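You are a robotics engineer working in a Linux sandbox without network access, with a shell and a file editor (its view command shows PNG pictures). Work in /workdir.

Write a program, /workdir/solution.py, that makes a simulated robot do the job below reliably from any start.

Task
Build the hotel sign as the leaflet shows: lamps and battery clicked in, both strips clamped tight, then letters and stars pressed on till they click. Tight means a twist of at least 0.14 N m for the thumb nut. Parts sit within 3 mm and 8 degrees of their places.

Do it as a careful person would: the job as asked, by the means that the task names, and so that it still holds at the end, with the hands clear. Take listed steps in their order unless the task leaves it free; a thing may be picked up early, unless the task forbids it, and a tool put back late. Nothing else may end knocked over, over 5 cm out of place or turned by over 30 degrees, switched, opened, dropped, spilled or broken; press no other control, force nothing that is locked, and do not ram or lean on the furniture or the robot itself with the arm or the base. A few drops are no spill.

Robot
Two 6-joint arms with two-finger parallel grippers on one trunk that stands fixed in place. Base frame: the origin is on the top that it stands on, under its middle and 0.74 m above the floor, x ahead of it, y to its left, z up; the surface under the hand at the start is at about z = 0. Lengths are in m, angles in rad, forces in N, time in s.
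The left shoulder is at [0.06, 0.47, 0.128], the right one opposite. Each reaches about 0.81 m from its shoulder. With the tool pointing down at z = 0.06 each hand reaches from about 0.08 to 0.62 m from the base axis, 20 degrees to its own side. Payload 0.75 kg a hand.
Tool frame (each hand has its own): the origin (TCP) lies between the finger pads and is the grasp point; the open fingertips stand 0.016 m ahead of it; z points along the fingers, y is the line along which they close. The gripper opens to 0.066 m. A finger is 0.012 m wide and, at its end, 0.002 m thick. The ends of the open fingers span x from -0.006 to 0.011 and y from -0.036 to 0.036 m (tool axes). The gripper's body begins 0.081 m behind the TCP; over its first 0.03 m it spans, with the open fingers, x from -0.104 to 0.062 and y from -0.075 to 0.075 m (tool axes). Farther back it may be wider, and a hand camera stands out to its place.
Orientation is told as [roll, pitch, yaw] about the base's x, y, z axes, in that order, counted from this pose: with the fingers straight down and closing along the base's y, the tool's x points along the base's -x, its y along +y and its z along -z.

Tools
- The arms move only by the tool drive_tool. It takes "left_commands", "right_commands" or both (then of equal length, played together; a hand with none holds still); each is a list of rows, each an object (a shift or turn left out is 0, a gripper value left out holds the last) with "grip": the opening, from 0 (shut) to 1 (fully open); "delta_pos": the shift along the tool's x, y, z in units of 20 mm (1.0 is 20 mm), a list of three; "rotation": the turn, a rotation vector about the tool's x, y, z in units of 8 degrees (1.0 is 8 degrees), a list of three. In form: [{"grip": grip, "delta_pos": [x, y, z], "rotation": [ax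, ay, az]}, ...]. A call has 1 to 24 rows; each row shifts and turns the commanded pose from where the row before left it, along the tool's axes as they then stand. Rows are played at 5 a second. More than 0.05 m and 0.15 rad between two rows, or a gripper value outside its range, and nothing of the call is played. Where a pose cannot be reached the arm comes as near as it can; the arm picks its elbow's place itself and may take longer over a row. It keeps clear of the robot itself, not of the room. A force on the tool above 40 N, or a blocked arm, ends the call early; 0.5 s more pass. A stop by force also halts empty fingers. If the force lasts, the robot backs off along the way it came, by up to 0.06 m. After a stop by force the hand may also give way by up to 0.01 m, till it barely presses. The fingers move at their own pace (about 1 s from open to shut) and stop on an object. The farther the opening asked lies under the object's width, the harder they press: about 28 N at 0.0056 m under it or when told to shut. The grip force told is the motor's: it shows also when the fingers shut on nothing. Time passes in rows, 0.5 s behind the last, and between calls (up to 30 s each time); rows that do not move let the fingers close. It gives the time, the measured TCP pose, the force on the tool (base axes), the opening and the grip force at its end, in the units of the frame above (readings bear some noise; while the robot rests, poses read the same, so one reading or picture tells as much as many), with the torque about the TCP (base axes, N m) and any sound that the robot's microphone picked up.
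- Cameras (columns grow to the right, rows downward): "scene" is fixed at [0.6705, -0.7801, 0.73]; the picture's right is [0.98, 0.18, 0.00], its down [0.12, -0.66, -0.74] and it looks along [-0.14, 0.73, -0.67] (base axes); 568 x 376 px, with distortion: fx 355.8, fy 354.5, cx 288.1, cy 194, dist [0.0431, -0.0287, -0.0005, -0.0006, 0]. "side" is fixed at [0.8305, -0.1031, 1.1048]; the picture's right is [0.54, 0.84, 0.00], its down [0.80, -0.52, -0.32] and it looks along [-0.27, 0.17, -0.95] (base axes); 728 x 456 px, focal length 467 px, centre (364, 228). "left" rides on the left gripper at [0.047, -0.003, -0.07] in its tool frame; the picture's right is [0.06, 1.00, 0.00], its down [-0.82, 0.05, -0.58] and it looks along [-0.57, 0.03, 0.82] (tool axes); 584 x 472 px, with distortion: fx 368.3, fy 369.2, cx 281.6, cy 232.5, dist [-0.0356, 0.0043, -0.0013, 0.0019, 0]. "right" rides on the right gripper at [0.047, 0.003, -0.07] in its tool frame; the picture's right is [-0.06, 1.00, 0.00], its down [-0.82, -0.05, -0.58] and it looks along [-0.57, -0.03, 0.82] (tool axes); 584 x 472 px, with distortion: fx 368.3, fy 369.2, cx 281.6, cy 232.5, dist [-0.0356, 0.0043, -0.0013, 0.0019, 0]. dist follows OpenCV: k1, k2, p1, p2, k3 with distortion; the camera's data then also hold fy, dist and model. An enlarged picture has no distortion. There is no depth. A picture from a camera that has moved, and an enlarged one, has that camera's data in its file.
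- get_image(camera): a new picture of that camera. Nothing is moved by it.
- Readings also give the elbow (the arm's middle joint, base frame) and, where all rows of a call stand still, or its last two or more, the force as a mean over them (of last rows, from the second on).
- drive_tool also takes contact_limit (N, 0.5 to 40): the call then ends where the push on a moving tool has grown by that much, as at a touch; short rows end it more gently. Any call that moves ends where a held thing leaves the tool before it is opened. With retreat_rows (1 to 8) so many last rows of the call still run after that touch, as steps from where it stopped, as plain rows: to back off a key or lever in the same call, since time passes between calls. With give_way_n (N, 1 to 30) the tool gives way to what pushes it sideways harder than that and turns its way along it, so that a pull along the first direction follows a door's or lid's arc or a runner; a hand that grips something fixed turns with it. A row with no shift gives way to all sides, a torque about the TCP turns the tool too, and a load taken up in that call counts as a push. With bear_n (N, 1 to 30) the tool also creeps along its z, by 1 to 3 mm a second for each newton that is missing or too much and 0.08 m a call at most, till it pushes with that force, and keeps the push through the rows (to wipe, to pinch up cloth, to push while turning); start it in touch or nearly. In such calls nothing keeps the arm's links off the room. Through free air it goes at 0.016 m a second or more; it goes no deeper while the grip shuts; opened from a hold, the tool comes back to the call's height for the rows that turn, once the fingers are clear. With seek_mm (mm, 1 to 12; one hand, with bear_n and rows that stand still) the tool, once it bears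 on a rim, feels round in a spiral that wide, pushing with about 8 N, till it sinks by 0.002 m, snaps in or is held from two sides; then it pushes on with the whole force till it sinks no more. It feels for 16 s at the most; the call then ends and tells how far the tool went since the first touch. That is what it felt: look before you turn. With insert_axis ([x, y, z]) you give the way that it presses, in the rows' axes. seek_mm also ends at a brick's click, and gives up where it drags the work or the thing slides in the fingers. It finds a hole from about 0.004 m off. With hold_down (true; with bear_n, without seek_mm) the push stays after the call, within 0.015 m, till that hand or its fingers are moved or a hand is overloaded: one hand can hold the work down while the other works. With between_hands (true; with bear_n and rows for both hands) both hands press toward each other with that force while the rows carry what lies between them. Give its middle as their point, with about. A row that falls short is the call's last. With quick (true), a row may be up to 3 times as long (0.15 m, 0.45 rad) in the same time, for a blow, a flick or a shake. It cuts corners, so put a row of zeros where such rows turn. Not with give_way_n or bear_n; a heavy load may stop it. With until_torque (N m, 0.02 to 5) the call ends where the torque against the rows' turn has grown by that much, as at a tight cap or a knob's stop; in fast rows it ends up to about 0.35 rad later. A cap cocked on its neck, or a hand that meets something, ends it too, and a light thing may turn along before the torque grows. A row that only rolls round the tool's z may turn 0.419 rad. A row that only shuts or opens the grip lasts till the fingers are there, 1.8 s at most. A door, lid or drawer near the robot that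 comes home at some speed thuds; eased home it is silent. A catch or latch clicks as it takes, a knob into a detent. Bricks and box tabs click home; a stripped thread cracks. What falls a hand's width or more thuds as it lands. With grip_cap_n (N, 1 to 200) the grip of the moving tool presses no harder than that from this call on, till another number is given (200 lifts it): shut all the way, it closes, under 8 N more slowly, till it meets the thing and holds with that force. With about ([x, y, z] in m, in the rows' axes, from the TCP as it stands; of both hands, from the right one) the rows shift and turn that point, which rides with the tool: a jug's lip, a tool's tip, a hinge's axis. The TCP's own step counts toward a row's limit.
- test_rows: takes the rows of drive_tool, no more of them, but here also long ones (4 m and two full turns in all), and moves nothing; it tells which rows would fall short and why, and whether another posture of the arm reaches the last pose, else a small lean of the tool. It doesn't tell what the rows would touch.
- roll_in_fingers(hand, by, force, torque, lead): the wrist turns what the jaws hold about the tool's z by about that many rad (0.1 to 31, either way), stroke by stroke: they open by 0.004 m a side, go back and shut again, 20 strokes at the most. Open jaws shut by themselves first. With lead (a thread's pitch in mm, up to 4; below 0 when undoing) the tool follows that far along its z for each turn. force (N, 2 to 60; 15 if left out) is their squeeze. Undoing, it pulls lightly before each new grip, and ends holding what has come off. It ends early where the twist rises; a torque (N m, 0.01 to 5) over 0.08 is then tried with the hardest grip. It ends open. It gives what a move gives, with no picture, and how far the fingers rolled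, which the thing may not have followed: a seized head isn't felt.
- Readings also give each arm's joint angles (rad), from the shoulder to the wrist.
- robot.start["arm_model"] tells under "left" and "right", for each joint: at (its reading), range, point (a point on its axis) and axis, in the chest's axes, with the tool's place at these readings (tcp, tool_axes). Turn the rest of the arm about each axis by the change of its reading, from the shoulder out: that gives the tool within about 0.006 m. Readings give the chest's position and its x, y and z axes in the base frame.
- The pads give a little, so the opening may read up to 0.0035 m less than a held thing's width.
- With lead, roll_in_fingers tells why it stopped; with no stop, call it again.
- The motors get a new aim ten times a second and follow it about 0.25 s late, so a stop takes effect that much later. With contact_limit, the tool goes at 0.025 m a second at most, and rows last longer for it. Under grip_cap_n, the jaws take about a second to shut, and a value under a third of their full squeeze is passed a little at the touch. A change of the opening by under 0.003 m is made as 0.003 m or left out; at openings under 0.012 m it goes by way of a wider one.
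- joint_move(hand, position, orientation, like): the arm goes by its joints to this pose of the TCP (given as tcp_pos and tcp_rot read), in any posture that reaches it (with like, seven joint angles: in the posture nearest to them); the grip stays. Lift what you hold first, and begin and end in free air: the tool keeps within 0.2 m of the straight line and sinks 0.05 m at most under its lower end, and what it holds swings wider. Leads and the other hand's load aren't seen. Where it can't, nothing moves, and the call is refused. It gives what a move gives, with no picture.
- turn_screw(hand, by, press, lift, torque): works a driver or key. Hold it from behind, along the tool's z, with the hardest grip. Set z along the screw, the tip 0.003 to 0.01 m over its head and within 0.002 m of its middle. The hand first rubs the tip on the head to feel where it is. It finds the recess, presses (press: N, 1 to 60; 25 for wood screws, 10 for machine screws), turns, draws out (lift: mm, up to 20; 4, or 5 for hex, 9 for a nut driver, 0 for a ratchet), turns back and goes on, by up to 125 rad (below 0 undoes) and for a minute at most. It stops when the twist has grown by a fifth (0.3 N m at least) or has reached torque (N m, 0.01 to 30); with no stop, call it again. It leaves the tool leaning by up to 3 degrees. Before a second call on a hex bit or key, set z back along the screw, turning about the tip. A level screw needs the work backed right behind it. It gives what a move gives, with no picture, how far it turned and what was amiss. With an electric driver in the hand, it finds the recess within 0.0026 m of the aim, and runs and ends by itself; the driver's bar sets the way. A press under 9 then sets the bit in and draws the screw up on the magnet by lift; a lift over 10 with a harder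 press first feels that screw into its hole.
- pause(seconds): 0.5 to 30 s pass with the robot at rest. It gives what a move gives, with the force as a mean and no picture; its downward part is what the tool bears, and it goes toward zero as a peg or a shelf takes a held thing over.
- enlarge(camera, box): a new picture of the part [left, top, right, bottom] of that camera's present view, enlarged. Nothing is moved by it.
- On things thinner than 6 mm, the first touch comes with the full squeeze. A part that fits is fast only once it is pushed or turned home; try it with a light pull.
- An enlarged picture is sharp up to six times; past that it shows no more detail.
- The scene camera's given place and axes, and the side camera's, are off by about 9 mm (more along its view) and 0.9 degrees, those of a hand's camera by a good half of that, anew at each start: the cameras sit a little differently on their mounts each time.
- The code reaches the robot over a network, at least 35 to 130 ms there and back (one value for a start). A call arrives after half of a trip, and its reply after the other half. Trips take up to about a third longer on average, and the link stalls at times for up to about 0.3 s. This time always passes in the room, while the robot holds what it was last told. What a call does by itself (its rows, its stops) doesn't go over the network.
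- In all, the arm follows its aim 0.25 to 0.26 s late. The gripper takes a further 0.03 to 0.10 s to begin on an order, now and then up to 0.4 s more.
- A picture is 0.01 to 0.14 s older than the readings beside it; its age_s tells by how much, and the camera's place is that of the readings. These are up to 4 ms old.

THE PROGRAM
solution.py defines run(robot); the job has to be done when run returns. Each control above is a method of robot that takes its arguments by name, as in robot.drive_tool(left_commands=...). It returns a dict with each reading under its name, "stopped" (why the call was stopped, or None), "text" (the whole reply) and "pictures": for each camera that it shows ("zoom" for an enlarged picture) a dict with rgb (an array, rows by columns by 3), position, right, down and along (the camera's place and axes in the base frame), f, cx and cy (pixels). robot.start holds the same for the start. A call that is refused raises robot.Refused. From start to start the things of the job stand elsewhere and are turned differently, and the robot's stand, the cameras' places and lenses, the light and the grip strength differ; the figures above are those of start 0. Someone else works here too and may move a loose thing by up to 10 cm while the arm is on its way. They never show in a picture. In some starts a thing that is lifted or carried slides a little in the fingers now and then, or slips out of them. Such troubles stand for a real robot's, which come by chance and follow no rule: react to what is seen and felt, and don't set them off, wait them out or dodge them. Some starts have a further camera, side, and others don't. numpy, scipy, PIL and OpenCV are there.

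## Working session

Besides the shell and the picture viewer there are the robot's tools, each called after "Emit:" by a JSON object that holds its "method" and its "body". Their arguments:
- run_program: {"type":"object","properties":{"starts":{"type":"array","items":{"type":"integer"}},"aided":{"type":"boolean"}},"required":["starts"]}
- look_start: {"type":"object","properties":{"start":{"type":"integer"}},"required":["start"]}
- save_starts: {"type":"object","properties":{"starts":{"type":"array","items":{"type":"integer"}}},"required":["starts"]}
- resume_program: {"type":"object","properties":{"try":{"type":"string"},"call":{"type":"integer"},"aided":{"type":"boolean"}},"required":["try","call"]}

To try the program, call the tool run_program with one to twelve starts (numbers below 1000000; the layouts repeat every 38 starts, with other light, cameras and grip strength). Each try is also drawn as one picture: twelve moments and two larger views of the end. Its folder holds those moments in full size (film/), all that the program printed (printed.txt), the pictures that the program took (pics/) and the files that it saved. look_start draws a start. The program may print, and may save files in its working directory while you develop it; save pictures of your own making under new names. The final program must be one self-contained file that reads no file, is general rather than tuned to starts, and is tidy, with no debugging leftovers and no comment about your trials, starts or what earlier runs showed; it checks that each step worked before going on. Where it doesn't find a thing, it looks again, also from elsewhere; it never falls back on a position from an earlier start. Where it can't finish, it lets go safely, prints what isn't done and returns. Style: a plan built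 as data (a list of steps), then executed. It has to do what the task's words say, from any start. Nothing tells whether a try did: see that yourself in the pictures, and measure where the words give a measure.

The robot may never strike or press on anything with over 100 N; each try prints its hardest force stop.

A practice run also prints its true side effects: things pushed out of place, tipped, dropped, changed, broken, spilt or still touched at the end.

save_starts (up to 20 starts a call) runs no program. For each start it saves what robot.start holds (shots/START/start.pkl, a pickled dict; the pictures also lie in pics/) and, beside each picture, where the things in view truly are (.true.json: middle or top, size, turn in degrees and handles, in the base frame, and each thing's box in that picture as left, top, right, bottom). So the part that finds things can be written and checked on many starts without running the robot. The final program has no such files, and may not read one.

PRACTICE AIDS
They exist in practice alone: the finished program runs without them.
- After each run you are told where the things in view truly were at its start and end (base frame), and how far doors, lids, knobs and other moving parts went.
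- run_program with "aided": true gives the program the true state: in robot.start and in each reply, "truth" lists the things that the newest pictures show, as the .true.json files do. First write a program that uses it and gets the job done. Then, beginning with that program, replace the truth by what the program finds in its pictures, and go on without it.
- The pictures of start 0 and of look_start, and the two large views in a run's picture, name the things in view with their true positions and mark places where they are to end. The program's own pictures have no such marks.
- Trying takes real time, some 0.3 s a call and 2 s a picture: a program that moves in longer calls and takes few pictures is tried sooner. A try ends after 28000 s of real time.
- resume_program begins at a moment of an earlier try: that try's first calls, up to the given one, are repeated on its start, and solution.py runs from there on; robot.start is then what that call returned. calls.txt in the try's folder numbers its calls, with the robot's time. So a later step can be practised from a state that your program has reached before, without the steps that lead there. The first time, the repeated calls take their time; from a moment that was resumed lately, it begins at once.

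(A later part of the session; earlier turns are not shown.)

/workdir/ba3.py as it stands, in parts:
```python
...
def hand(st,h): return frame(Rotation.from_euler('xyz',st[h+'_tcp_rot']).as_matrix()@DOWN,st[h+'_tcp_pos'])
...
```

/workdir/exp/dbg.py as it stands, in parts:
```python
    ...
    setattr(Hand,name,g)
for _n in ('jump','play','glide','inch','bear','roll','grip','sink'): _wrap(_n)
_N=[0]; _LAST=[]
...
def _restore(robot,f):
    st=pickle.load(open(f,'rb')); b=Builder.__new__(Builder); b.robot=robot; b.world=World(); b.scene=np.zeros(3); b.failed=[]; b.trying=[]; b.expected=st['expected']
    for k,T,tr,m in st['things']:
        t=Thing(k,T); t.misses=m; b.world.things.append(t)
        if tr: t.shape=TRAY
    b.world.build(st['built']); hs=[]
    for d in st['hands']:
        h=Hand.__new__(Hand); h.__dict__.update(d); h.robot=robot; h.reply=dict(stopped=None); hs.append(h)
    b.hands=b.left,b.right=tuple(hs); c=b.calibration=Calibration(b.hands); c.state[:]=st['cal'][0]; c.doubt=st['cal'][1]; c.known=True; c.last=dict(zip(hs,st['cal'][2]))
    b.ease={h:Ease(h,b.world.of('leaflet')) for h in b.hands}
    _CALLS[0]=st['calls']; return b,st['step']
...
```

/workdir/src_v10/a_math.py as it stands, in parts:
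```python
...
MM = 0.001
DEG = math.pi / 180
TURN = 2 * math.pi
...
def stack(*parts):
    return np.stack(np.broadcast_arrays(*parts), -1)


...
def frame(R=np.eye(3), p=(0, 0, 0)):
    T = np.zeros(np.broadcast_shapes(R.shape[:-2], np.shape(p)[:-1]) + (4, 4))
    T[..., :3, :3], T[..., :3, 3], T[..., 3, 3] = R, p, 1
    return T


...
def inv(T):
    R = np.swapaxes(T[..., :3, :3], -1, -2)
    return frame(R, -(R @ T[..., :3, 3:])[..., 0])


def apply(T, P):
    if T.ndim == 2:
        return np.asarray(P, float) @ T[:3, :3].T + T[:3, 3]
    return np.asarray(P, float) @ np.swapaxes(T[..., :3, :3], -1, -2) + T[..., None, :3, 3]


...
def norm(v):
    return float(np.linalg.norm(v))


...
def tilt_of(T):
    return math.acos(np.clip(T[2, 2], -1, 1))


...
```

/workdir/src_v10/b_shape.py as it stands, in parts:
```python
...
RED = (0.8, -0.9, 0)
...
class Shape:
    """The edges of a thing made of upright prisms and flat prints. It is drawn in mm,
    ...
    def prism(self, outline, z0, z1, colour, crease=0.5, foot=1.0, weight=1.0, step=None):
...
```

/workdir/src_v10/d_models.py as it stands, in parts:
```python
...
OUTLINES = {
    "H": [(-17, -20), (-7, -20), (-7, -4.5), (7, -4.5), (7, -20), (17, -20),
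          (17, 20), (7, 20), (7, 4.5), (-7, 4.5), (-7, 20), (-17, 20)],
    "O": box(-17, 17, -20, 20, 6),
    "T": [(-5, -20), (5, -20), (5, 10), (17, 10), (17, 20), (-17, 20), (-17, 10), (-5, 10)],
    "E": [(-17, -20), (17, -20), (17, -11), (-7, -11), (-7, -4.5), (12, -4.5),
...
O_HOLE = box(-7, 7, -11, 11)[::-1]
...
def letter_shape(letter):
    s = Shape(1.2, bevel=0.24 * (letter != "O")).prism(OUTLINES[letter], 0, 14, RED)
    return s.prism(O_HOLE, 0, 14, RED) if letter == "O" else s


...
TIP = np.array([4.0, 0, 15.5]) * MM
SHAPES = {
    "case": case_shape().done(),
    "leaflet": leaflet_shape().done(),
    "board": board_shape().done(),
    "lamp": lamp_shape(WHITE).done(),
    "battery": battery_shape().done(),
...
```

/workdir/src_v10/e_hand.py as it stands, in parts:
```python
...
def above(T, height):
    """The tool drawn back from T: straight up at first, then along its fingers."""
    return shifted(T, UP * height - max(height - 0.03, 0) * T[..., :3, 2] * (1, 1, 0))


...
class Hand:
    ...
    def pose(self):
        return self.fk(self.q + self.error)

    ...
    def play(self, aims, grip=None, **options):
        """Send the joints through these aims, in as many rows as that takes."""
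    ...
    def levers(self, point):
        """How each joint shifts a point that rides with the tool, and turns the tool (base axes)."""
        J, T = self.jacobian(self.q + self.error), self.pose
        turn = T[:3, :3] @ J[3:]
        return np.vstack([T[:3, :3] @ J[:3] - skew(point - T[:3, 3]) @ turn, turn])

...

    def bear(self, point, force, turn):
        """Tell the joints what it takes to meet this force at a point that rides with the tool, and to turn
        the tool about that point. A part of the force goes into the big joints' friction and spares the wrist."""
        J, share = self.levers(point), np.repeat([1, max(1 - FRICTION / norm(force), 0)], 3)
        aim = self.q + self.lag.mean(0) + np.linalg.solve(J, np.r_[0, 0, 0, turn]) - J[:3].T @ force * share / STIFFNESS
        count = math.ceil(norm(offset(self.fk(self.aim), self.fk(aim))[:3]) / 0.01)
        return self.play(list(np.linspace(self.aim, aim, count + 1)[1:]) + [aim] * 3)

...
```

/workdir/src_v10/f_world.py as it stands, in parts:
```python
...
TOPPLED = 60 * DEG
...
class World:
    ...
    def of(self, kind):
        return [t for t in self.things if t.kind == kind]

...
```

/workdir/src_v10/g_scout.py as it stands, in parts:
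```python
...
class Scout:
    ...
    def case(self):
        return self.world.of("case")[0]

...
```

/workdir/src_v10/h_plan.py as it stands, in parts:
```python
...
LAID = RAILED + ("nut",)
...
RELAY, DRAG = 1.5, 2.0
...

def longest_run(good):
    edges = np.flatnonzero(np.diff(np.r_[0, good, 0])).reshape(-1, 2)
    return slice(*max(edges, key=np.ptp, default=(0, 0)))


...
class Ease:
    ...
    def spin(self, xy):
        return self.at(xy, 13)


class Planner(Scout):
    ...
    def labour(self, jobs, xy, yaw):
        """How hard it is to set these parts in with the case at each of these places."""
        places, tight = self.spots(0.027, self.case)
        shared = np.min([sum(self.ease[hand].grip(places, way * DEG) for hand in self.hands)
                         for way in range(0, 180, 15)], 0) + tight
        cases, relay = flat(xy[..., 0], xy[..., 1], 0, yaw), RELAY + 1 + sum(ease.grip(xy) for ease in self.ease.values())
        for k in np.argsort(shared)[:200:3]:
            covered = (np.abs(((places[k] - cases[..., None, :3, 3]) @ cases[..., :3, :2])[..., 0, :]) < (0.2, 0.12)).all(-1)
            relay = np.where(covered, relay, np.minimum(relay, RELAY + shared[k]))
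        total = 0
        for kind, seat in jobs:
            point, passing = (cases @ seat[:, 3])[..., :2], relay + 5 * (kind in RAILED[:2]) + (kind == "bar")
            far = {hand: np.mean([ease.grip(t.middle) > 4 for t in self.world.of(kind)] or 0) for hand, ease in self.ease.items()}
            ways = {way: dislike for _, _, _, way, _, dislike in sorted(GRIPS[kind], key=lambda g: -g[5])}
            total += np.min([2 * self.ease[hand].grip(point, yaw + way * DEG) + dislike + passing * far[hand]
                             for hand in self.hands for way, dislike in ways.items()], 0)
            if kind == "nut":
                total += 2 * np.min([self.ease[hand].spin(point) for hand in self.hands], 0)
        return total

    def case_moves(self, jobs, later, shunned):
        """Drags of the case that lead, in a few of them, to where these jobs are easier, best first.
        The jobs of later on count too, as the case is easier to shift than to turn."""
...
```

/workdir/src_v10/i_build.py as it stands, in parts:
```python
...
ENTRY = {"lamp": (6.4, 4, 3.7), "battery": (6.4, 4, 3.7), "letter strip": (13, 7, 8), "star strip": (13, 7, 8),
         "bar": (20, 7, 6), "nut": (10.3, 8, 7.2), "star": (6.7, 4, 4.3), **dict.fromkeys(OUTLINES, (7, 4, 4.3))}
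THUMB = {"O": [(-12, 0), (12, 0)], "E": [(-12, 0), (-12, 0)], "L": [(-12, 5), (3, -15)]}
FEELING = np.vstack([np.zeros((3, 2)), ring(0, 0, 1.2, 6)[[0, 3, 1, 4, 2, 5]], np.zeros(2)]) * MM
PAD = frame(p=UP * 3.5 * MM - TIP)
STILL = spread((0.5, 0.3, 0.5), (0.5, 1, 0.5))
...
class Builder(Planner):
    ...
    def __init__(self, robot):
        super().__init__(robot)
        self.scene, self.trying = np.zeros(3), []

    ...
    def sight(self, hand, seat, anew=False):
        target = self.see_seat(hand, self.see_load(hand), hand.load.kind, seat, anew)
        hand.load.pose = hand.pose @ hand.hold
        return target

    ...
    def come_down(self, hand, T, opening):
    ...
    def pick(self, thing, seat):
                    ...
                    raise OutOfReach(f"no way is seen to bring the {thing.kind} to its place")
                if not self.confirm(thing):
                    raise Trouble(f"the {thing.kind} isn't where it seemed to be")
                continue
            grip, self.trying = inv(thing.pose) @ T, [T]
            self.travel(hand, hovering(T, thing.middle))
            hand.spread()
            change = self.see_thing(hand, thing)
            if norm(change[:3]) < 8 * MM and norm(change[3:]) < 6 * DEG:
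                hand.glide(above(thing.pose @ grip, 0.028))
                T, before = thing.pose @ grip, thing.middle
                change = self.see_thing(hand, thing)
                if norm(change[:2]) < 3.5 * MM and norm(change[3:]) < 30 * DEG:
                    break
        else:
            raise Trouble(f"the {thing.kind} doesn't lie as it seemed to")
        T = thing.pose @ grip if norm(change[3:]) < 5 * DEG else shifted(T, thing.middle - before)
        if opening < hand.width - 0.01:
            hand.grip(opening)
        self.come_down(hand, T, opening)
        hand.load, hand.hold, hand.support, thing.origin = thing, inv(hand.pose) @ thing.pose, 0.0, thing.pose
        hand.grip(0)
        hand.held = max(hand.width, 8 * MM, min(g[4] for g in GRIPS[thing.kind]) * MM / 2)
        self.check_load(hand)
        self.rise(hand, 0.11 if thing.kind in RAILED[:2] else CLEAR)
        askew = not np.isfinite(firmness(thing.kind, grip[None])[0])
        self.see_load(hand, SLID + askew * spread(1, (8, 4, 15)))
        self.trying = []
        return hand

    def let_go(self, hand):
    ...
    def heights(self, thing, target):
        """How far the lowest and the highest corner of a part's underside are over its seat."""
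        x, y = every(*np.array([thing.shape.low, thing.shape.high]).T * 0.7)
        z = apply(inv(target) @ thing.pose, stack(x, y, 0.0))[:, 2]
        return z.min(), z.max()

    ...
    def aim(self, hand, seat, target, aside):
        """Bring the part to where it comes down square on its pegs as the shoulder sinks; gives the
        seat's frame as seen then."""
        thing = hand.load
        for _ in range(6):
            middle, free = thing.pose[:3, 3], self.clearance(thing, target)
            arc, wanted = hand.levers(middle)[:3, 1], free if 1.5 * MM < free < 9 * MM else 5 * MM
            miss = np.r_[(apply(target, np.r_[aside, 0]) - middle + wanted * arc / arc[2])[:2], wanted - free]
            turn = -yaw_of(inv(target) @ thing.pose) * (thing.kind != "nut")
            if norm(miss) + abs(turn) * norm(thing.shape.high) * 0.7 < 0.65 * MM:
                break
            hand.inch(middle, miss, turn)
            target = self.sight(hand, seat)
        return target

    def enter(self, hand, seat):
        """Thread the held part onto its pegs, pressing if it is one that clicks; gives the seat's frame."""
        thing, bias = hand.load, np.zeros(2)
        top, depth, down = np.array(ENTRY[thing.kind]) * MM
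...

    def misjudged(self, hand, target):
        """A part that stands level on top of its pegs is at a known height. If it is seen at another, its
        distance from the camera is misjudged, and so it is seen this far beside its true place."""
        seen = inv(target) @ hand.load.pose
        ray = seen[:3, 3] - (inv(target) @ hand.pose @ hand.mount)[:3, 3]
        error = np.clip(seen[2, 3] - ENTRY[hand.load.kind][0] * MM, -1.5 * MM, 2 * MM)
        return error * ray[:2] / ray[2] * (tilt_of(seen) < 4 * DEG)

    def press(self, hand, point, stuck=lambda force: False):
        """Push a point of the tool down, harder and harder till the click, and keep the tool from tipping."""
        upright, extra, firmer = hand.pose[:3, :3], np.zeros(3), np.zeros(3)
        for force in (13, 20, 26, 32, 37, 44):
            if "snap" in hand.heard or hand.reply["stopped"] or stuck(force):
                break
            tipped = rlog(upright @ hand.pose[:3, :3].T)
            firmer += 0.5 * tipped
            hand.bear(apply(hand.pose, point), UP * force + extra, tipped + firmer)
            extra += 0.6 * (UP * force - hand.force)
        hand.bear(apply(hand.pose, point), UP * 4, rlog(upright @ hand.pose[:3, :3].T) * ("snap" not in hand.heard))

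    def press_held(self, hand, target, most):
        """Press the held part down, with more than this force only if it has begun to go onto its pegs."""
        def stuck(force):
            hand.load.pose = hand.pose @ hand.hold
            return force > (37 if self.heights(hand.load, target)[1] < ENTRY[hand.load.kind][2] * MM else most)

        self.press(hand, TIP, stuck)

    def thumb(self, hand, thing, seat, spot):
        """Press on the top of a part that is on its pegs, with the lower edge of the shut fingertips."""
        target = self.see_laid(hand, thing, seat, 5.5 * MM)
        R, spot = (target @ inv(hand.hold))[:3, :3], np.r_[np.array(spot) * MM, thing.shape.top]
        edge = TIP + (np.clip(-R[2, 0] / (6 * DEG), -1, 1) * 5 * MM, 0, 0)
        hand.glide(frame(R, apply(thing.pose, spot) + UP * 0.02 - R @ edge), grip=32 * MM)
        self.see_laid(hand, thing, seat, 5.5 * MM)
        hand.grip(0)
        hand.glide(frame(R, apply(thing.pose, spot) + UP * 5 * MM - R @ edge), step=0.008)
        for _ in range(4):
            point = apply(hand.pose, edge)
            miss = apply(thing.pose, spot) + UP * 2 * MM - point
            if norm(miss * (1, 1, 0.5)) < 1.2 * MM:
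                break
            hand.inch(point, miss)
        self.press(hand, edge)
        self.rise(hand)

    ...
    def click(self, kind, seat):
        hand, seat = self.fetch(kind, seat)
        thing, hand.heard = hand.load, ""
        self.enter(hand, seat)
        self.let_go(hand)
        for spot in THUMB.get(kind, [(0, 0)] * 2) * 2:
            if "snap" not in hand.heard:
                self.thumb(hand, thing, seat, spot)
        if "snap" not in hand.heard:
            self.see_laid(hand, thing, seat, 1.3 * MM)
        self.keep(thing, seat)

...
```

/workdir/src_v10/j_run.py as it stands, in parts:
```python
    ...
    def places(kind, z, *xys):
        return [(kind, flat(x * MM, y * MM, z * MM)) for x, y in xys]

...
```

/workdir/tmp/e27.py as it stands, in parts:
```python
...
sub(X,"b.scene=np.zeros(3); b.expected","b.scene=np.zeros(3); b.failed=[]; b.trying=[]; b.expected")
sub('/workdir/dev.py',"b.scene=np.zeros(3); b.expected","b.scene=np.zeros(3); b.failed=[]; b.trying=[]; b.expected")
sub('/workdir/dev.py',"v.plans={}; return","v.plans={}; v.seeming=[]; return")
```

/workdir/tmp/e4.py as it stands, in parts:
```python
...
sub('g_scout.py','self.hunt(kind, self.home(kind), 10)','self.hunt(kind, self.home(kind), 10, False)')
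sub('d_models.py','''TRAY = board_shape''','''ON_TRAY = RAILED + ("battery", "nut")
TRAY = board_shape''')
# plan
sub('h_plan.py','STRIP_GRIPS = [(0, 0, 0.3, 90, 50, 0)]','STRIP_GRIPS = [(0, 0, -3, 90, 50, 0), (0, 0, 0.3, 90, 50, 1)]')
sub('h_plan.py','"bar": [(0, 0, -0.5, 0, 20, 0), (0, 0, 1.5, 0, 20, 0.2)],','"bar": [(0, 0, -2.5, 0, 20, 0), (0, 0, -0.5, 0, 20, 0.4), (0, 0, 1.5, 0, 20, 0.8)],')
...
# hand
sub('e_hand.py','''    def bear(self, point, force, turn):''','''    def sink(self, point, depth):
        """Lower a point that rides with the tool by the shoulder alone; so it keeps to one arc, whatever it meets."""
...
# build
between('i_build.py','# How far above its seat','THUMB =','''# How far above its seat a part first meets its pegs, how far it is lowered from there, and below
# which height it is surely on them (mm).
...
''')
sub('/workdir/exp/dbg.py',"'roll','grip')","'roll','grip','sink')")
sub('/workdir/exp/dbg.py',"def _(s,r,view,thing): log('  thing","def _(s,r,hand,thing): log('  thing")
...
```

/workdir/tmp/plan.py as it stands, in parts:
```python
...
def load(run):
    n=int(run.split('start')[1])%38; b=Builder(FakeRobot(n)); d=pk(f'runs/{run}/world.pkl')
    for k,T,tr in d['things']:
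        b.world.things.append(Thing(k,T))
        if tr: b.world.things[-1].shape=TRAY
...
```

```bash
cd /workdir && export PYTHONPATH=$PYTHONPATH:. && cat > tmp/e40.py <<'EOF'
from tmp.ed import *
# 1 letters
sub('d_models.py','''    s = Shape(1.2, bevel=0.24 * (letter != "O")).prism(OUTLINES[letter], 0, 14, RED)
    return s.prism(O_HOLE, 0, 14, RED) if letter == "O" else s
''','''    """The glossy sides mirror what a letter stands on, so its top edges count most."""
    s = Shape(1.2, bevel=0.24 * (letter != "O"))
    for outline in [OUTLINES[letter]] + [O_HOLE] * (letter == "O"):
        s.prism(outline, 0, 14, RED, crease=1, foot=0.45)
    return s
''')
# 2 thumb
sub('i_build.py','THUMB = {"O": [(-12, 0), (12, 0)], "E": [(-12, 0), (-12, 0)], "L": [(-12, 5), (3, -15)]}',
 'THUMB = {"O": [(-12, 0), (12, 0)], "E": [(-12, 0)], "L": [(-10, -2), (-2, -13), (-12, 5), (3, -15)]}')
sub('i_build.py','''    def press(self, hand, point, stuck=lambda force: False):''','''    def press(self, hand, point, forces, stuck=lambda force: False):''')
sub('i_build.py','for force in (13, 20, 26, 32, 37, 44):','for force in forces:')
sub('i_build.py','self.press(hand, TIP, stuck)','self.press(hand, TIP, (13, 20, 26, 32, 37), stuck)')
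sub('i_build.py','''            return force > (37 if self.heights(hand.load, target)[1] < ENTRY[hand.load.kind][2] * MM else most)''',
'''            return force > most and self.heights(hand.load, target)[1] > ENTRY[hand.load.kind][2] * MM''')
sub('i_build.py','def thumb(self, hand, thing, seat, spot):','def thumb(self, hand, thing, seat, spot, most):')
sub('i_build.py','self.press(hand, edge)','self.press(hand, edge, (13, 22, 30, most))')
sub('i_build.py','''        for spot in THUMB.get(kind, [(0, 0)] * 2) * 2:
            if "snap" not in hand.heard:
                self.thumb(hand, thing, seat, spot)''','''        for spot, most in zip(THUMB.get(kind, [(0, 0)]) * 4, (42, 48, 54, 60)):
            if "snap" not in hand.heard:
                self.thumb(hand, thing, seat, spot, most)''')
# 3 scrub
sub('e_hand.py','''    def bear(self, point, force, turn):''','''    def rub(self, wrist):
        """Send the wrist's first two joints through these angles while the shoulder bears down lightly."""
        aims = np.tile(self.aim, (len(wrist), 1))
        aims[:, 1], aims[:, 3:5] = self.q[1] + self.lag[1, 1] + 0.009, wrist
        return self.play(aims)

    def bear(self, point, force, turn):''')
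sub('i_build.py','''            target = self.sight(hand, seat)
            if thing.kind not in LAID:
''','''            target = self.sight(hand, seat)
            if thing.kind == "nut" and self.heights(thing, target)[1] > top - 2 * MM:
                self.scrub(hand, target)
                target = self.sight(hand, seat)
            if thing.kind not in LAID:
''')
sub('i_build.py','''    def misjudged(self, hand, target):''','''    def scrub(self, hand, target):
        """Rub a part that stands on top of its peg to and fro over it, lane by lane, till it drops on."""
        thing = hand.load
        middle = thing.pose[:3, 3]
        wrist = hand.q[3:5] + np.linalg.solve(hand.levers(middle)[:2, 3:5], (target[:3, 3] - middle)[:2])
        for lanes in SCRUB:
            hand.rub(wrist + lanes)
            if (hand.pose @ hand.hold)[2, 3] < middle[2] - 1.5 * MM or hand.reply["stopped"]:
                break

    def misjudged(self, hand, target):''')
sub('i_build.py','''PAD = frame(''','''SCRUB = stack(0.035 * np.sin(np.arange(1, 33) * TURN / 8), np.linspace(-0.014, 0.014, 32)).reshape(4, 8, 2)
PAD = frame(''')
# 4 toppled
sub('h_plan.py','''def longest_run(good):''','''def beside(cases, point):
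    """How far a point lies from the outline of the case in each of these poses."""
    local = ((point - cases[..., None, :3, 3]) @ cases[..., :3, :2])[..., 0, :]
    return np.linalg.norm(np.maximum(np.abs(local) - SHAPES["case"].high, 0), axis=-1)


def longest_run(good):''')
sub('h_plan.py','''            covered = (np.abs(((places[k] - cases[..., None, :3, 3]) @ cases[..., :3, :2])[..., 0, :]) < (0.2, 0.12)).all(-1)
            relay = np.where(covered, relay, np.minimum(relay, RELAY + shared[k]))''','''            relay = np.where(beside(cases, places[k]) < 0.06, relay, np.minimum(relay, RELAY + shared[k]))''')
sub('h_plan.py','''                total += 2 * np.min([self.ease[hand].spin(point) for hand in self.hands], 0)
''','''                total += 2 * np.min([self.ease[hand].spin(point) for hand in self.hands], 0)
            for thing in self.world.of(kind):
                if tilt_of(thing.pose) > TOPPLED and beside(self.case.pose, thing.middle) > 0:
                    total += 60 * np.maximum(0.09 - beside(cases, thing.middle), 0)
''')
# 5 drop
sub('i_build.py','self.scene, self.trying = np.zeros(3), []','self.scene, self.trying, self.deeper = np.zeros(3), [], Counter()')
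sub('i_build.py','''        self.come_down(hand, T, opening)
        hand.load, hand.hold''','''        self.come_down(hand, above(T, -self.deeper[thing.kind]), opening)
        hand.load, hand.hold''')
sub('i_build.py','''        self.trying = []
        return hand
''','''        shallow = (apply(thing.origin @ inv(hand.hold), TIP) - apply(T, TIP))[2]
        self.deeper[thing.kind] = np.clip(self.deeper[thing.kind] + 0.7 * (shallow - 0.7 * MM), 0, 3.5 * MM)
        self.trying = []
        return hand
''')
# 6
sub('i_build.py','norm(change[3:]) < 6 * DEG:','norm(change[3:]) < (6 + 3 * k) * DEG:')
sub('/workdir/exp/dbg.py',"'grip','sink')","'grip','sink','rub')")
sub('/workdir/exp/dbg.py',"b.trying=[];","b.trying=[]; b.deeper=Counter();")
sub('/workdir/dev.py',"b.trying=[];","b.trying=[]; b.deeper=Counter();")
EOF
python3 tmp/e40.py && python3 -c "
from dev import *
print(SHAPES['case'].high,SHAPES['case'].low, SCRUB.shape)
" && cat tmp/plan.py && grep -n "on_case" src/*.py && ls tmp | tr '\n' ' '
```

```text
[0.14 0.06] [-0.14 -0.06] (4, 8, 2)
from dev import *
import resource
def load(run):
    n=int(run.split('start')[1])%38; b=Builder(FakeRobot(n)); d=pk(f'runs/{run}/world.pkl')
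    for k,T,tr in d['things']:
        b.world.things.append(Thing(k,T))
        if tr: b.world.things[-1].shape=TRAY
    b.calibration.state[:]=d['state']; b.survey=lambda:None; b.look_round(); return b
def p3(T): return np.round(np.r_[T[:2,3]*1000,yaw_of(T)/DEG]).astype(int).tolist()
def lean(T): return round(math.acos(np.clip(-T[2,2],-1,1))/DEG*(1 if T[2,0]>=0 else -1))
def dry(b,trail):
    out=[]
    def drag(hand,hold,width,path):
        b.case.pose=path[-1]; out.append(f'-{hand.name[0]} w{width*1000:.0f} x{apply(hold,TIP)[0]*1000:.0f} l{lean(hold)} n{len(path)}-> {p3(b.case.pose)}')
    b.drag=drag
    for st in make_plan()[1:-1]:
        t=time.process_time()
        if st.skill is Builder.bring:
            out.append(f'\n  BRING {p3(b.case.pose)}'); trail.append(b.case.pose); b.bring(*st.arguments); out.append('(%.0fs)\n   '%(time.process_time()-t))
        elif st.skill is Builder.tighten:
            c=[b.spindle(h,b.case.pose@st.arguments[1],b.world.relief()) for h in b.hands]; k=int(np.argmin([x[1] for x in c])); out.append('spin %s%d/%.1f;'%('lr'[k],len(c[k][0]),c[k][1]))
        else:
            kind,seat=st.arguments
            if not b.world.of(kind): out.append(f'no {kind};'); continue
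            th=min(b.world.of(kind),key=lambda t:min(e.grip(t.middle) for e in b.ease.values())); msg=kind.replace(' strip','S')
            for _ in range(4):
                hand,T,op=b.route(th,b.case.pose@seat)
                if not hand: msg+=' NOWAY'; break
                hold=inv(th.pose)@T
                c,_,pose,turn=b.onward(hand,th,hold[None],np.array([min(holds_of(GRIPS[kind])[1],key=lambda x:abs(x+0.012-op))]),np.zeros(1),b.case.pose@seat,1.0)
                msg+=f' {hand.name[0]}{lean(T)}'
                if pose is None: msg+=' STUCK'; break
                if turn is not None: msg+='=%.1f'%c+('/e%.2f'%hand.ik(pose@hold)[2] if hand.ik(pose@hold)[2]<0.45 else ''); break
                th.pose=level(pose,b.world.floor(kind,pose)); msg+=">"+("c" if pose[2,3]>0.015 else "")
            b.keep(th,seat); out.append(msg+(' (%.0fs)'%(time.process_time()-t) if time.process_time()-t>8 else '')+';')
    trail.append(b.case.pose)
    return ' '.join(out)
def sketch(b):
    im=np.full((330,520,3),255,np.uint8)
    f=lambda P:np.round(np.c_[(0.65-P[:,1])*400,(0.82-P[:,0])*400]).astype(np.int32)
    for t in b.world.things:
        cv2.polylines(im,[cv2.convexHull(f(apply(t.pose,t.shape.point)))],True,(0,0,0) if t.kind!='leaflet' else (0,140,255))
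    for h in b.hands: cv2.circle(im,tuple(f(h.shoulder[None])[0].tolist()),int(0.58*400),(200,200,200))
    return im,f
if __name__=='__main__':
    ims=[]
    for run in sys.argv[1:]:
        t=time.process_time(); b=load(run); t1=time.process_time()-t; im,f=sketch(b); trail=[]
        print(run,'load %.0f'%t1,dry(b,trail),'\n  cpu %.0f MB %.0f'%(time.process_time()-t,resource.getrusage(resource.RUSAGE_SELF).ru_maxrss/1024),flush=True)
        for T,c in zip(trail[1:],((0,0,255),(0,180,0),(255,0,0))):
            cv2.polylines(im,[cv2.convexHull(f(apply(T,OUTLINE)))],True,c); cv2.circle(im,tuple(f(apply(T,[(0.12,-0.035,0)]))[0].tolist()),3,c,-1)
        cv2.putText(im,run,(5,20),0,0.6,(0,0,0)); cv2.imwrite(f'tmp/plan_{run}.png',im)
src/i_build.py:151:        if self.on_case(pose[:3, 3]):
src/i_build.py:164:    def on_case(self, point):
src/i_build.py:175:            not self.on_case(t.middle), t.misses, min(ease.grip(t.middle) for ease in self.ease.values())))
a.txt arm.py arm2.py b.txt b1.py b2.py bar.py bar2.py bias.pkl bias.py c1.py c2.py c3.pkl c3.py c4.py c5.py c6.py c7.py c8.py c9.py case_poses.pkl det1.py det2.py det3.py e.py e1.py e2.py e27.py e3.py e4.py e40.py ed.py ends.py ent.py est.py est2.py f.py jumps.py k.py l15.txt lags.pkl lags.py lags2.py lags3.py lay2.py leaf.py leaf2.py leaf3.py leaflets.pkl low.py m.jpg m.png m2.png mkworld.py mos.py nuts.py o.png pegs.py plan.py plan_017_start30.png plan_017_start8.png plan_018_start22.png plan_019_start3.png plan_019_start37.png plan_021_start1.png plan_021_start3.png plan_024_start27.png plan_024_start5.png plan_026_start1.png plan_026_start2.png plan_026_start3.png plan_026_start30.png plan_027_start0.png plan_027_start16.png plan_027_start7.png prints.py prints2.py r.py r1.py r2.py r3.py r4.py rep.py rep2.py rep3.py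 sets.py show.py slid.py slides.py snaps.py star.py starviews.pkl strip_poses.pkl t.py t00.png t01.png t02.png t03.png t04.png t05.png t06.png t07.png t08.png t09.png t1.py t10.png t11.png t12.png t13.png t14.png t2.py t27.py t28.py t29.py t3.py t30.py t31.py t32.py t33.py t4.py txt.py txt_avg.png 
```

```bash
cd /workdir && cat src/f_world.py src/g_scout.py
```

```text
# ---------------------------------------------------------------- what stands where

AREA = (0.10, 0.80, -0.72, 0.68)
COUNT = {"case": 1, "leaflet": 1, "board": 2, "star strip": 1, "letter strip": 1, "bar": 2,
         "battery": 1, "nut": 2, "lamp": 4, **dict.fromkeys("HOTEL", 1), "star": 3}
SYMMETRY = {"board": 2, "bar": 2, "battery": 2, "lamp": 2, "H": 2, "O": 2, "star": 5, "nut": 6}
LOOKALIKES = {"case": ((0, math.pi),), "star strip": ((0, math.pi), (0.06, 0), (-0.06, 0))}
FURNITURE = ("case", "leaflet", "board")
MARGINS = (1, 2, 4, 7, 11, 14)
LEVEL = spread((3, 3, 1.5), (0.7, 0.7, 4))
TOPPLED = 60 * DEG


def leaning(x, y, yaw):
    """The frame of the leaflet with the middle of its lower edge at x, y."""
    return flat(x, y, 3 * MM, yaw) @ frame(rz(TURN / 4) @ rx(60 * DEG))


def level(T, z=None):
    return flat(*T[:2, 3], T[2, 3] if z is None else z, yaw_of(T))


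def lies_of(kind):
    """How a thing may be turned after a fall."""
    rolls = np.array((90,) if kind == "nut" else (25, 48) if kind in RAILED[:2] else (40, 90)) * DEG
    rolls = np.r_[rolls, -rolls] if SYMMETRY.get(kind, 1) % 2 else rolls
    lies = rx(rolls) if kind == "nut" else np.concatenate([rx(rolls), ry(rolls)])
    return [lie for lie in lies if np.ptp(SHAPES[kind].point @ lie[2]) < 0.056]


class Thing:
    def __init__(self, kind, pose):
        self.kind, self.pose, self.origin, self.shape, self.misses = kind, pose, pose, HANDLED[kind], 0

    @property
    def middle(self):
        return apply(self.pose, UP * self.shape.top / 2)

    def hull(self, view):
        return cv2.convexHull(view.pixels(self.shape.point, self.pose).astype(np.float32))


class Relief:
    """The height of everything on the table, on a grid of 1 mm, widened by each of the margins."""

    STEP = 0.25 * MM

    def __init__(self, things):
        self.corner = np.array(AREA[::2])
        size = np.round((np.array(AREA[1::2]) - self.corner) / MM).astype(int)
        height = np.zeros(size[::-1], np.float32)
        for thing in things:
            T, shape = thing.pose, thing.shape
            if tilt_of(T) < 5 * DEG:
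                M = np.c_[T[:2, :2] * shape.CELL, T[:2, :2] @ shape.corner + T[:2, 3] - self.corner] / MM
                layer = cv2.warpAffine(shape.height, M, tuple(size), flags=cv2.INTER_NEAREST, borderValue=-1)
                np.maximum(height, layer + np.float32(T[2, 3]), out=height)
            elif thing.kind != "leaflet":
                P = apply(T, shape.point)
                hull = cv2.convexHull(np.round((P[:, :2] - self.corner) / MM).astype(np.int32))
                np.maximum(height, cv2.fillConvexPoly(np.zeros_like(height), hull, P[:, 2].max()), out=height)
        height = cv2.convertScaleAbs(height, alpha=1 / self.STEP)
        self.maps = np.array([height] + [cv2.dilate(height, disc(r)) for r in MARGINS])
        self.leaflets = [inv(t.pose) for t in things if t.kind == "leaflet"]

    def height(self, P, margin=-1):
        j, i = np.moveaxis(np.round((P[..., :2] - self.corner) / MM).astype(int), -1, 0)
        return self.STEP * self.maps[margin + 1, i.clip(0, self.maps.shape[1] - 1), j.clip(0, self.maps.shape[2] - 1)]

    def from_leaflet(self, P):
        gap = np.full(P.shape[:-1], np.inf)
        for T in self.leaflets:
            local = apply(T, P)
            gap = np.minimum(gap, np.linalg.norm(local - local.clip((-0.21, 0, -0.01), (0.21, 0.297, 0)), axis=-1))
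        return gap

    def gaps(self, hand, T, opening):
        """How far the gripper stays above the table's things, with three margins, and how far
        gripper and arm stay from the leaflet."""
        points, finger, margin = GRIPPER
        P = apply(T, points) + finger * (T[:, :3, 1] * np.reshape(opening, (-1, 1)) / 2)[:, None]
        bottom = P[..., 2] - np.take(MARGINS, margin) * 0.4 * MM
        over = [(bottom - self.height(P, np.minimum(margin + k, 5))).min(-1) for k in range(3)]
        middles, radii = hand.spheres(hand.ik(T))
        beside = np.minimum(self.from_leaflet(P).min(-1) - 5 * MM, (self.from_leaflet(middles) - radii).min(-1))
        return over, beside

    def cost(self, hand, T, opening, wary=6 * MM):
        """How awkward each of these poses of the tool is; infinite where it can't be taken."""
        shape = T.shape[:-2]
        T, opening = T.reshape(-1, 4, 4), np.broadcast_to(opening, shape).ravel()
        cost = hand.strain(T)
        reached = np.flatnonzero(np.isfinite(cost))
        for part in (reached[i:i + 300] for i in range(0, len(reached), 300)):
            over, beside = self.gaps(hand, T[part], opening[part])
            extra = 0.5 * (over[1] < -MM) + 0.3 * (over[2] < -MM) + 40 * np.maximum(wary + 0.015 - beside, 0)
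            cost[part] += np.where((over[0] < -MM) | (beside < wary), np.inf, extra)
        return cost.reshape(shape)


class World:
    def __init__(self):
        self.things, self.built, self.reliefs = [], [], {}

    def of(self, kind):
        return [t for t in self.things if t.kind == kind]

    def build(self, built):
        """Note which parts are on the case, each with its seat."""
        self.built, shape = built, case_shape()
        for kind, seat in built:
            shape.add(SHAPES[kind], seat)
            for x, y, radius in PINS.get(kind, ()):
                shape.solid(ring(x, y + seat[1, 3] / MM, radius), RIM + STRIP + 7)
        self.of("case")[0].shape = shape.done()

    def mark_tray(self):
        """The board that the strips lie on has rails."""
        for board in self.of("board"):
            for strip in self.of("star strip"):
                x, y, _ = apply(inv(board.pose), strip.pose[:3, 3])
                if abs(x) < 0.15 and abs(y) < 0.125 and board.shape is not TRAY:
                    board.shape, board.pose = TRAY, board.pose @ flat(0, 0, 0, math.pi * (y > 0))

    def relief(self, *without):
        things = [t for t in self.things if t not in without]
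        key = tuple((t.shape, t.pose.round(3).tobytes()) for t in things)
        relief = self.reliefs.pop(key, None) or Relief(things)
        self.reliefs = dict(list(self.reliefs.items())[-3:] + [(key, relief)])
        return relief

    def ground(self):
        return self.relief(*(t for t in self.things if t.kind not in FURNITURE))

    def floor(self, kind, T):
        """The height at which a thing of this kind comes to lie at T."""
        if kind in FURNITURE:
            return 0.0
        P = apply(T, SHAPES[kind].point)
        return float(np.percentile(self.ground().height(P if kind in RAILED else (P + 3 * T[:3, 3]) / 4), 97))

    def settle(self, view, kind, T, cov):
        """Fit a loose thing that is near T as one that lies level, or else tilted or on its side."""
        shape = SHAPES[kind]
        if kind == "leaflet":
            return view.track(shape, T, cov + spread(2, 1))
        pivot, eye = flat(0, 0, -shape.top), view.camera[:3, 3]
        ray = apply(T, UP * shape.top / 2) + UP * shape.top / 2 - eye
        rest = level(T)
        for _ in range(2):
            z = self.floor(kind, rest)
            rest = flat(*(eye + ray * (z + shape.top - eye[2]) / ray[2])[:2], z, yaw_of(T))
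        fit = view.track(shape, rest, cov + carry(LEVEL, pivot), 2)
        tilted = tilt_of(T) > 5 * DEG
        if kind in FURNITURE or not 0.25 * (not tilted) <= fit.support < (0.75 if kind in RAILED[:2] else 0.9):
            return fit
        others, tilting = [], spread((2, 2, 3), (*np.minimum(0.6 / shape.high[::-1], 12), 4))
        if tilt_of(T) > TOPPLED:
            others.append(view.track(shape, T, carry(cov + LEVEL, inv(level(T)) @ T), 3))
        else:
            if tilted or fit.support < 0.7 or self.uneven(kind, fit.pose):
                others += [view.track(shape, S, cov + carry(tilting, pivot), 3) for S in [fit.pose] + [T] * tilted]
            for k in (-1, 1) * (kind in ("lamp", "battery")):
                roll = frame(rx(k * TURN / 4), (0, k * shape.top / 2, shape.high[1]))
                others.append(view.track(shape, level(fit.pose, z) @ roll, carry(cov + LEVEL + spread(2, 0), roll), 3))
        others = [f for f in others if f.evidence > 1.15 * fit.evidence and tilt_of(f.pose) > 5 * DEG and f.pose[2, 3] > -5 * MM]
        return max(others, key=lambda f: f.support + 0.04 * f.pose[:3, 2] @ T[:3, 2], default=fit)

    def uneven(self, kind, T):
        """Whether there is an edge or another thing here that a thing could be propped on."""
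        size = norm(SHAPES[kind].high)
        others = (t for t in self.things if t.kind not in FURNITURE)
        beside = any(0.012 < norm(t.pose[:2, 3] - T[:2, 3]) < size + min(norm(t.shape.high), 0.03) for t in others)
        return beside or np.ptp(self.ground().height(apply(T, SHAPES[kind].point * 1.4))) > 2 * MM

    def guesses(self, view, kind, shape=None, fallen=False):
        """Places in a picture where a thing of this kind may be, each with a score."""
        shape = shape or SHAPES[kind]
        if kind == "leaflet":
            plans = (Plan(view, leaning(x, 0, a * DEG), (-0.6, 0.6, -0.15, 0.4), 4 * MM)
                     for x, a in zip(*every((0.26, 0.29, 0.32, 0.35, 0.38), (-14, 0, 14))))
            found = [g for plan in plans for g in plan.search(shape, 0, np.arange(-9, 10, 3) * DEG, 1, 100)]
            return [(s, leaning(*(T[:3, 3] - T[:3, 1] * (T[2, 3] - 3 * MM) / T[2, 1])[:2], yaw_of(T) - TURN / 4))
                    for s, T in sorted(found, key=lambda g: -g[0])[:3]]
        radius, span = norm(shape.high - shape.low) / 2, TURN / (1 if fallen else SYMMETRY.get(kind, 1))
        cell, points = (1.5 * MM, 50) if radius < 0.1 else (4 * MM, 110)
        yaws = np.linspace(0, span, math.ceil(span * radius / (2.5 * cell)), endpoint=False)
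        if fallen:
            return [g for z in (13 * MM, 36 * MM) for lie in lies_of(kind)
                    for g in view.plan(z, AREA, cell).search(shape, lie[2, 2] * shape.top / 2, yaws, 2, points, lie)]
        z, height = {"case": (14 * MM, 14 * MM), "board": (6 * MM, 6 * MM)}.get(kind, (19 * MM, shape.top))
        return view.plan(z, AREA, cell).search(shape, height, yaws, 8, points)

    def find(self, views, wanted, doubt=spread(0, 0), anywhere=False):
        """Look in these pictures for so many more things of each kind, and note them. What may lie
        anywhere may have fallen, also onto the case."""
        guesses, kinds = [], [kind for kind in wanted if wanted[kind] > 0]
        for view in views:
            view.seeming = self.lookalikes(view, kinds) if anywhere else []
            guesses += [(score, kind, fallen, view, T) for kind in kinds for fallen in range(1 + anywhere)
                        for score, T in self.guesses(view, kind, fallen=fallen)
                        if score > 0.3 and not self.taken(view, kind, T, anywhere)]
            view.plans.clear()
        fits, tried = [], Counter()
        for score, kind, fallen, view, T in sorted(guesses, key=lambda g: -g[0]):
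            if tried[kind, fallen] < 4 + 3 * wanted[kind]:
                tried[kind, fallen] += 1
                fit = self.settle(view, kind, T, doubt + fallen * spread(4, 2))
                for x, yaw in () if fallen and fit.support < 0.55 else LOOKALIKES.get(kind, ()):
                    other = self.settle(view, kind, fit.pose @ flat(x, 0, 0, yaw), doubt)
                    fit = other if other.support > fit.support and other.evidence > 0.7 * fit.evidence else fit
                whole = fit.share > 0.3 if kind in FURNITURE else fit.share > 0.6 and not self.sunk(kind, fit.pose)
                if fit.support > 0.6 and whole:
                    fits.append((fit.support * min(fit.share, 1) ** 0.35 * fit.evidence ** 0.15, kind, view, fit))
        wanted, found = dict(wanted), []
        for _, kind, view, fit in sorted(fits, key=lambda f: -f[0]):
            if wanted[kind] > 0 and not self.taken(view, kind, fit.pose, anywhere):
                wanted[kind] -= 1
                found.append(Thing(kind, fit.pose))
                self.things.append(found[-1])
                found[-1].fit = fit
        return found

    def verify(self, views, thing):
        """Correct the pose of a loose thing from a picture, or forget the thing if it doesn't show there."""
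        for view in views:
            fit = self.settle(view, thing.kind, thing.pose, spread((4, 4, 2.5), (0.5, 0.5, 2)))
            if fit.support > 0.55 and fit.share > 0.2:
                thing.pose = fit.pose
                return True
        self.things.remove(thing)
        return False

    def doubtful(self, view):
        """The loose things that a picture should show but doesn't."""
        shown = [t for t in self.things if t.kind not in ("case", "leaflet") and view.looks_down_on(t.middle)
                 and view.usable(view.pixels(t.shape.point, t.pose)).mean() > (0.4 if t.kind == "board" else 0.8)]
        return [t for t in shown if self.settle(view, t.kind, t.pose, spread(2, 2)).support < 0.55]

    def sunk(self, kind, T):
        """Whether a thing at T would be inside the table or the case."""
        P = apply(T, SHAPES[kind].point)
        return T[2, 3] < -8 * MM or np.median(self.ground().height(P) - P[:, 2]) > 4 * MM

    def lookalikes(self, view, kinds):
        """What seem to be loose things of these kinds on the case: those that are built in, and bare prints."""
        case = self.of("case")[0]
        things = [Thing(kind, case.pose @ seat) for kind, seat in self.built if kind in kinds]
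        prints = [(kind, seat @ flat(x * MM, 0, STRIP * MM)) for base, seat in self.built
                  for kind, x in BORNE.get(base, ()) if kind in kinds]
        seen = prints and view.track(case.shape, case.pose, spread((3, 3, 1), (0.5, 0.5, 1)))
        for kind, place in prints:
            fit = view.fit(PRINTS[kind], seen.pose @ place, spread((0.8, 0.8, 0.3), (0.2, 0.2, 0.5)), (3, 2))
            if seen.support < 0.5 or fit.share < 0.7 or fit.support > 0.72:
                things.append(Thing(kind, case.pose @ above(place, -SHAPES[kind].top)))
        return things

    def taken(self, view, kind, T, anywhere):
        """Whether something known already shows where this thing would be, or the room behind the table."""
        uv = tuple(view.pixels(UP * SHAPES[kind].top, T))
        if kind in ("case", "leaflet"):
            return False
        if kind == "board":
            return any(norm(t.pose[:3, 3] - T[:3, 3]) < 0.25 for t in self.things if t.kind in ("board", "case"))
        others = [t for t in self.things if t.kind != "board" and not (anywhere and t.kind == "case")]
        others += [t for t in view.seeming if t.kind == kind]
        return not view.looks_down_on(T[:3, 3]) or any(cv2.pointPolygonTest(t.hull(view), uv, True) > -4 for t in others)


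# ---------------------------------------------------------------- getting about and looking round

class Trouble(Exception):
    """Something did not go as it should; the step may be tried again."""


class OutOfReach(Trouble):
    """The case has to stand elsewhere for this step."""


LOOKOUTS = ((0.52, 0.30, 0.42), (0.60, 0.18, 0.30), (0.60, 0.40, 0.30), (0.53, 0.50, 0.33), (0.40, 0.38, 0.30),
            (0.40, 0.14, 0.30))


class Scout:
    """Moves the hands through free air and keeps the picture of the world up to date."""

    def __init__(self, robot):
        self.robot, self.world = robot, World()
        self.hands = self.left, self.right = Hand(robot, "left"), Hand(robot, "right")
        self.calibration = Calibration(self.hands)
        self.expected = dict(COUNT)

    @property
    def case(self):
        return self.world.of("case")[0]

    def missing(self, *kinds):
        return {kind: self.expected[kind] - len(self.world.of(kind)) for kind in kinds or self.expected}

    # moving

    def headroom(self, hand, path):
        """The least room that a hand and its load have along a path of joint angles."""
        relief = self.world.relief(hand.load)
        q = np.vstack([np.linspace(a, b, 4 + int(14 * np.abs(b - a).max())) for a, b in zip(path, path[1:])])
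        T = hand.fk(q + hand.error)
        over, beside = relief.gaps(hand, T, hand.width)
        room = np.minimum(over[2] - 0.012, beside - 0.006)
        if hand.load:
            P = apply(T @ hand.hold, hand.load.shape.point[::7])
            room = np.minimum(room, np.minimum(P[..., 2] - relief.height(P, 5), relief.from_leaflet(P)).min(-1) - 0.012)
        return room.min() - min(room[0], room[-1], 0)

    def travel(self, hand, T):
        """Take a hand to T by its joints, raising the arm on the way as far as is needed."""
        for other in self.hands:
            if other is not hand:
                self.park(other)
        self.swing(hand, T)

    def swing(self, hand, T):
        self.rise(hand)
        start, goal, paths = hand.q, hand.joints_for(T), []
        for lift in (0, 0.08, 0.16, 0.3, 0.5):
            up = np.array([0, -lift, 0, 0, 0, 0])
            paths += [[start, goal]] if not lift else [[start, goal + up, goal], [start, start + up, goal],
                                                        [start, start + up, goal + up, goal]]
        for q in max(paths, key=lambda path: min(self.headroom(hand, path), -1e-4))[1:]:
            q, hand.parked = np.clip(q, LOW, HIGH), False
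            if hand.jump(q + hand.lag.mean(0))["stopped"] and norm(hand.q - q) > 0.1:
                raise Trouble("the arm was stopped on its way")

    def rise(self, hand, height=CLEAR):
        start, way = hand.pose, height - hand.tip[2]
        if way > 0.008:
            hand.glide(above(start, min(way, 0.03)), above(start, way))

    def park(self, hand):
        if not hand.parked:
            self.swing(hand, tool_at((0.37, 0.45 * hand.side, 0.22), hand.side * -0.3))
            hand.parked = True

    # looking

    def viewpoint(self, hand, point, distance, slant=0.0, heading=None):
        """A pose from which the hand's camera has this point in its view."""
        yaw, lean, far = every(np.arange(24) * 15 * DEG, np.arange(-15, 41, 5) * DEG, (1, 1.2, 1.5))
        T = tool_at((0, 0, 0), yaw, lean)
        camera = T @ hand.mount
        ray = camera[:, :3, :3] @ unit(np.array([0, -0.1, 1]))
        T = shifted(T, np.asarray(point) - (distance * far)[:, None] * ray - camera[:, :3, 3])
        cost = 3 * np.abs(np.arccos(-ray[:, 2]) - slant) + 4 * (far - 1) + 0.2 * np.abs(hand.ik(T) - hand.q).max(1)
        cost += 0.4 * self.world.relief().cost(hand, T, OPEN, 0.025)
        cost += np.where(apply(T, TIP[None])[:, 0, 2] < CLEAR, np.inf, 0)
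        if heading is not None:
            cost += 2 * np.abs(wrap(yaw - heading))
        return T[cost.argmin()] if np.isfinite(cost.min()) else None

    def peek(self, hand, point, distance, slant=0.0, heading=None):
        """Go and take a picture of a point; a list with that picture, or an empty one."""
        T = self.viewpoint(hand, point, distance, slant, heading)
        if T is None:
            return []
        self.travel(hand, T)
        hand.spread()
        return [hand.look()]

    def see_case(self, hand, view, doubt=spread((3, 3, 0.5), (0.3, 0.3, 1)), moved=1.5, anew=True):
        """Find the case in a picture, anew if it isn't where it was, and learn from it. It may have
        been moved by about so many mm."""
        case = self.case
        unsure = self.calibration.unsure(hand, case.pose)
        fit = view.track(case.shape, case.pose, doubt + unsure)
        if anew and fit.support < 0.62:
            starts = [case.pose] + [T for _, T in self.world.guesses(view, case.kind, case.shape)[:3]]
            starts += [T @ flat(0, 0, 0, math.pi) for T in starts[1:]]
            wide = spread((8, 8, 1), (0.3, 0.3, 3)) + unsure
            other = max((view.track(case.shape, level(T, 0), wide) for T in starts), key=lambda f: f.support * f.share ** 0.3)
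            fit = other if other.support > max(fit.support + 0.08, 0.6) else fit
        if fit.support < (0.5 if anew else 0.38):
            return None
        seen = self.calibration.learn(hand, view, fit, moved)
        case.pose = level(seen, 0)
        return seen

    def calibrate(self, hand):
        heading = math.atan2(*(self.case.pose[:3, 3] - hand.shoulder)[1::-1])
        seen = 0
        for distance, slant, turn in ((0.25, 30, 0.9), (0.22, 45, 0), (0.25, 30, -0.9), (0.3, 15, 1.6), (0.3, 15, -1.6)):
            if seen < 3:
                for view in self.peek(hand, self.case.pose[:3, 3], distance, slant * DEG, heading + turn * hand.side):
                    seen += self.see_case(hand, view, moved=0) is not None
        if seen < 2:
            raise Trouble(f"the {hand.name} hand's camera can't make out the case")

    def find_case(self):
        for hand in (self.right, self.left):
            for y in (-0.04, -0.16, 0.08):
                for view in self.peek(hand, (0.52, y, 0), 0.36, 20 * DEG):
                    if self.world.find([view], {"case": 1}, spread((5, 5, 8), (4, 4, 0))):
                        return self.see_case(hand, view, spread(8, 3))
        raise Trouble("the case is nowhere to be seen")

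    def find_leaflet(self, hand):
        """The arms pass close over the leaflet's corners, so its place has to be known well."""
        world = self.world
        rough = world.of("leaflet")
        middle = np.mean([apply(t.pose, (0, 0.06, 0)) for t in rough], 0)
        for shift in (0, 0.12, -0.12):
            views = self.peek(hand, middle + (0, shift, 0), 0.36, 15 * DEG)
            if world.find(views, {"leaflet": 1}, spread((10, 4, 4), 1.5)):
                world.things = [t for t in world.things if t not in rough]
                return

    def find_all(self, views, anywhere=False):
        world = self.world
        for view in views:
            for leaflet in world.of("leaflet"):
                view.hide(leaflet.hull(view))
        world.find(views, self.missing("board"), spread((3, 3, 1), 1))
        world.find(views, self.missing(*RAILED[:2]), spread((3, 3, 8), 0), anywhere)
        world.mark_tray()
        world.find(views, {kind: n for kind, n in self.missing().items() if kind not in FURNITURE}, anywhere=anywhere)

    def nearer(self, point):
        return min(self.hands, key=lambda hand: norm(point - hand.shoulder))

    def confirm(self, thing):
        """Look at a thing from near by; tells whether it is there."""
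        distance = 0.15 + norm(thing.shape.high)
        return self.world.verify(self.peek(self.nearer(thing.middle), thing.middle, distance, 20 * DEG), thing)

    def seek(self, place, distance, slant, anywhere):
        """Look at a place for missing things. What is no longer seen there, or is seen anew, gets a closer look."""
        world = self.world
        for view in self.peek(self.nearer(place), place, distance, slant):
            for thing in world.doubtful(view) if anywhere else ():
                self.confirm(thing)
            known = list(world.things)
            self.find_all([view], anywhere)
            for thing in [t for t in world.things if t not in known]:
                self.confirm(thing)

    def hunt(self, kind, near, tries, anywhere):
        """Look for a missing thing from ever more places, beginning with those near a point."""
        places = [np.r_[near[:2], 0]] + list(stack(*every((0.3, 0.42, 0.54, 0.66), np.arange(-0.54, 0.55, 0.12)), 0))
        for k, place in enumerate(sorted(places, key=lambda p: norm(p - places[0]))[:tries]):
            if self.missing(kind)[kind] > 0:
                self.seek(place, 0.25, 27 * DEG * (k % 2), anywhere)

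    def home(self, kind):
        """The middle of the board on which a kind is handed out."""
        kin = [t.origin[:3, 3] for t in self.world.things if (t.kind in ON_TRAY) == (kind in ON_TRAY)]
        places = [t.pose[:3, 3] for t in self.world.of("board")] or [self.case.pose[:3, 3]]
        return max(places, key=lambda place: sum(norm(p - place) < 0.18 for p in kin))

    def survey(self):
        world = self.world
        if not world.find([View(self.robot.start["pictures"]["scene"])], {"leaflet": 1}, spread((12, 8, 8), 2)):
            world.things += [Thing("leaflet", leaning(x, y, 0)) for x in (0.29, 0.35) for y in (-0.17, 0.17)]
        self.find_case()
        views = []
        for hand in (self.right, self.left):
            self.calibrate(hand)
            if hand is self.right:
                self.find_leaflet(hand)
            views += [view for x, y, distance in LOOKOUTS for view in self.peek(hand, (x, y * hand.side, 0), distance)]
        self.find_all(views)
        for kind in self.expected:
            if kind not in FURNITURE:
                self.hunt(kind, self.home(kind), 10, False)
```

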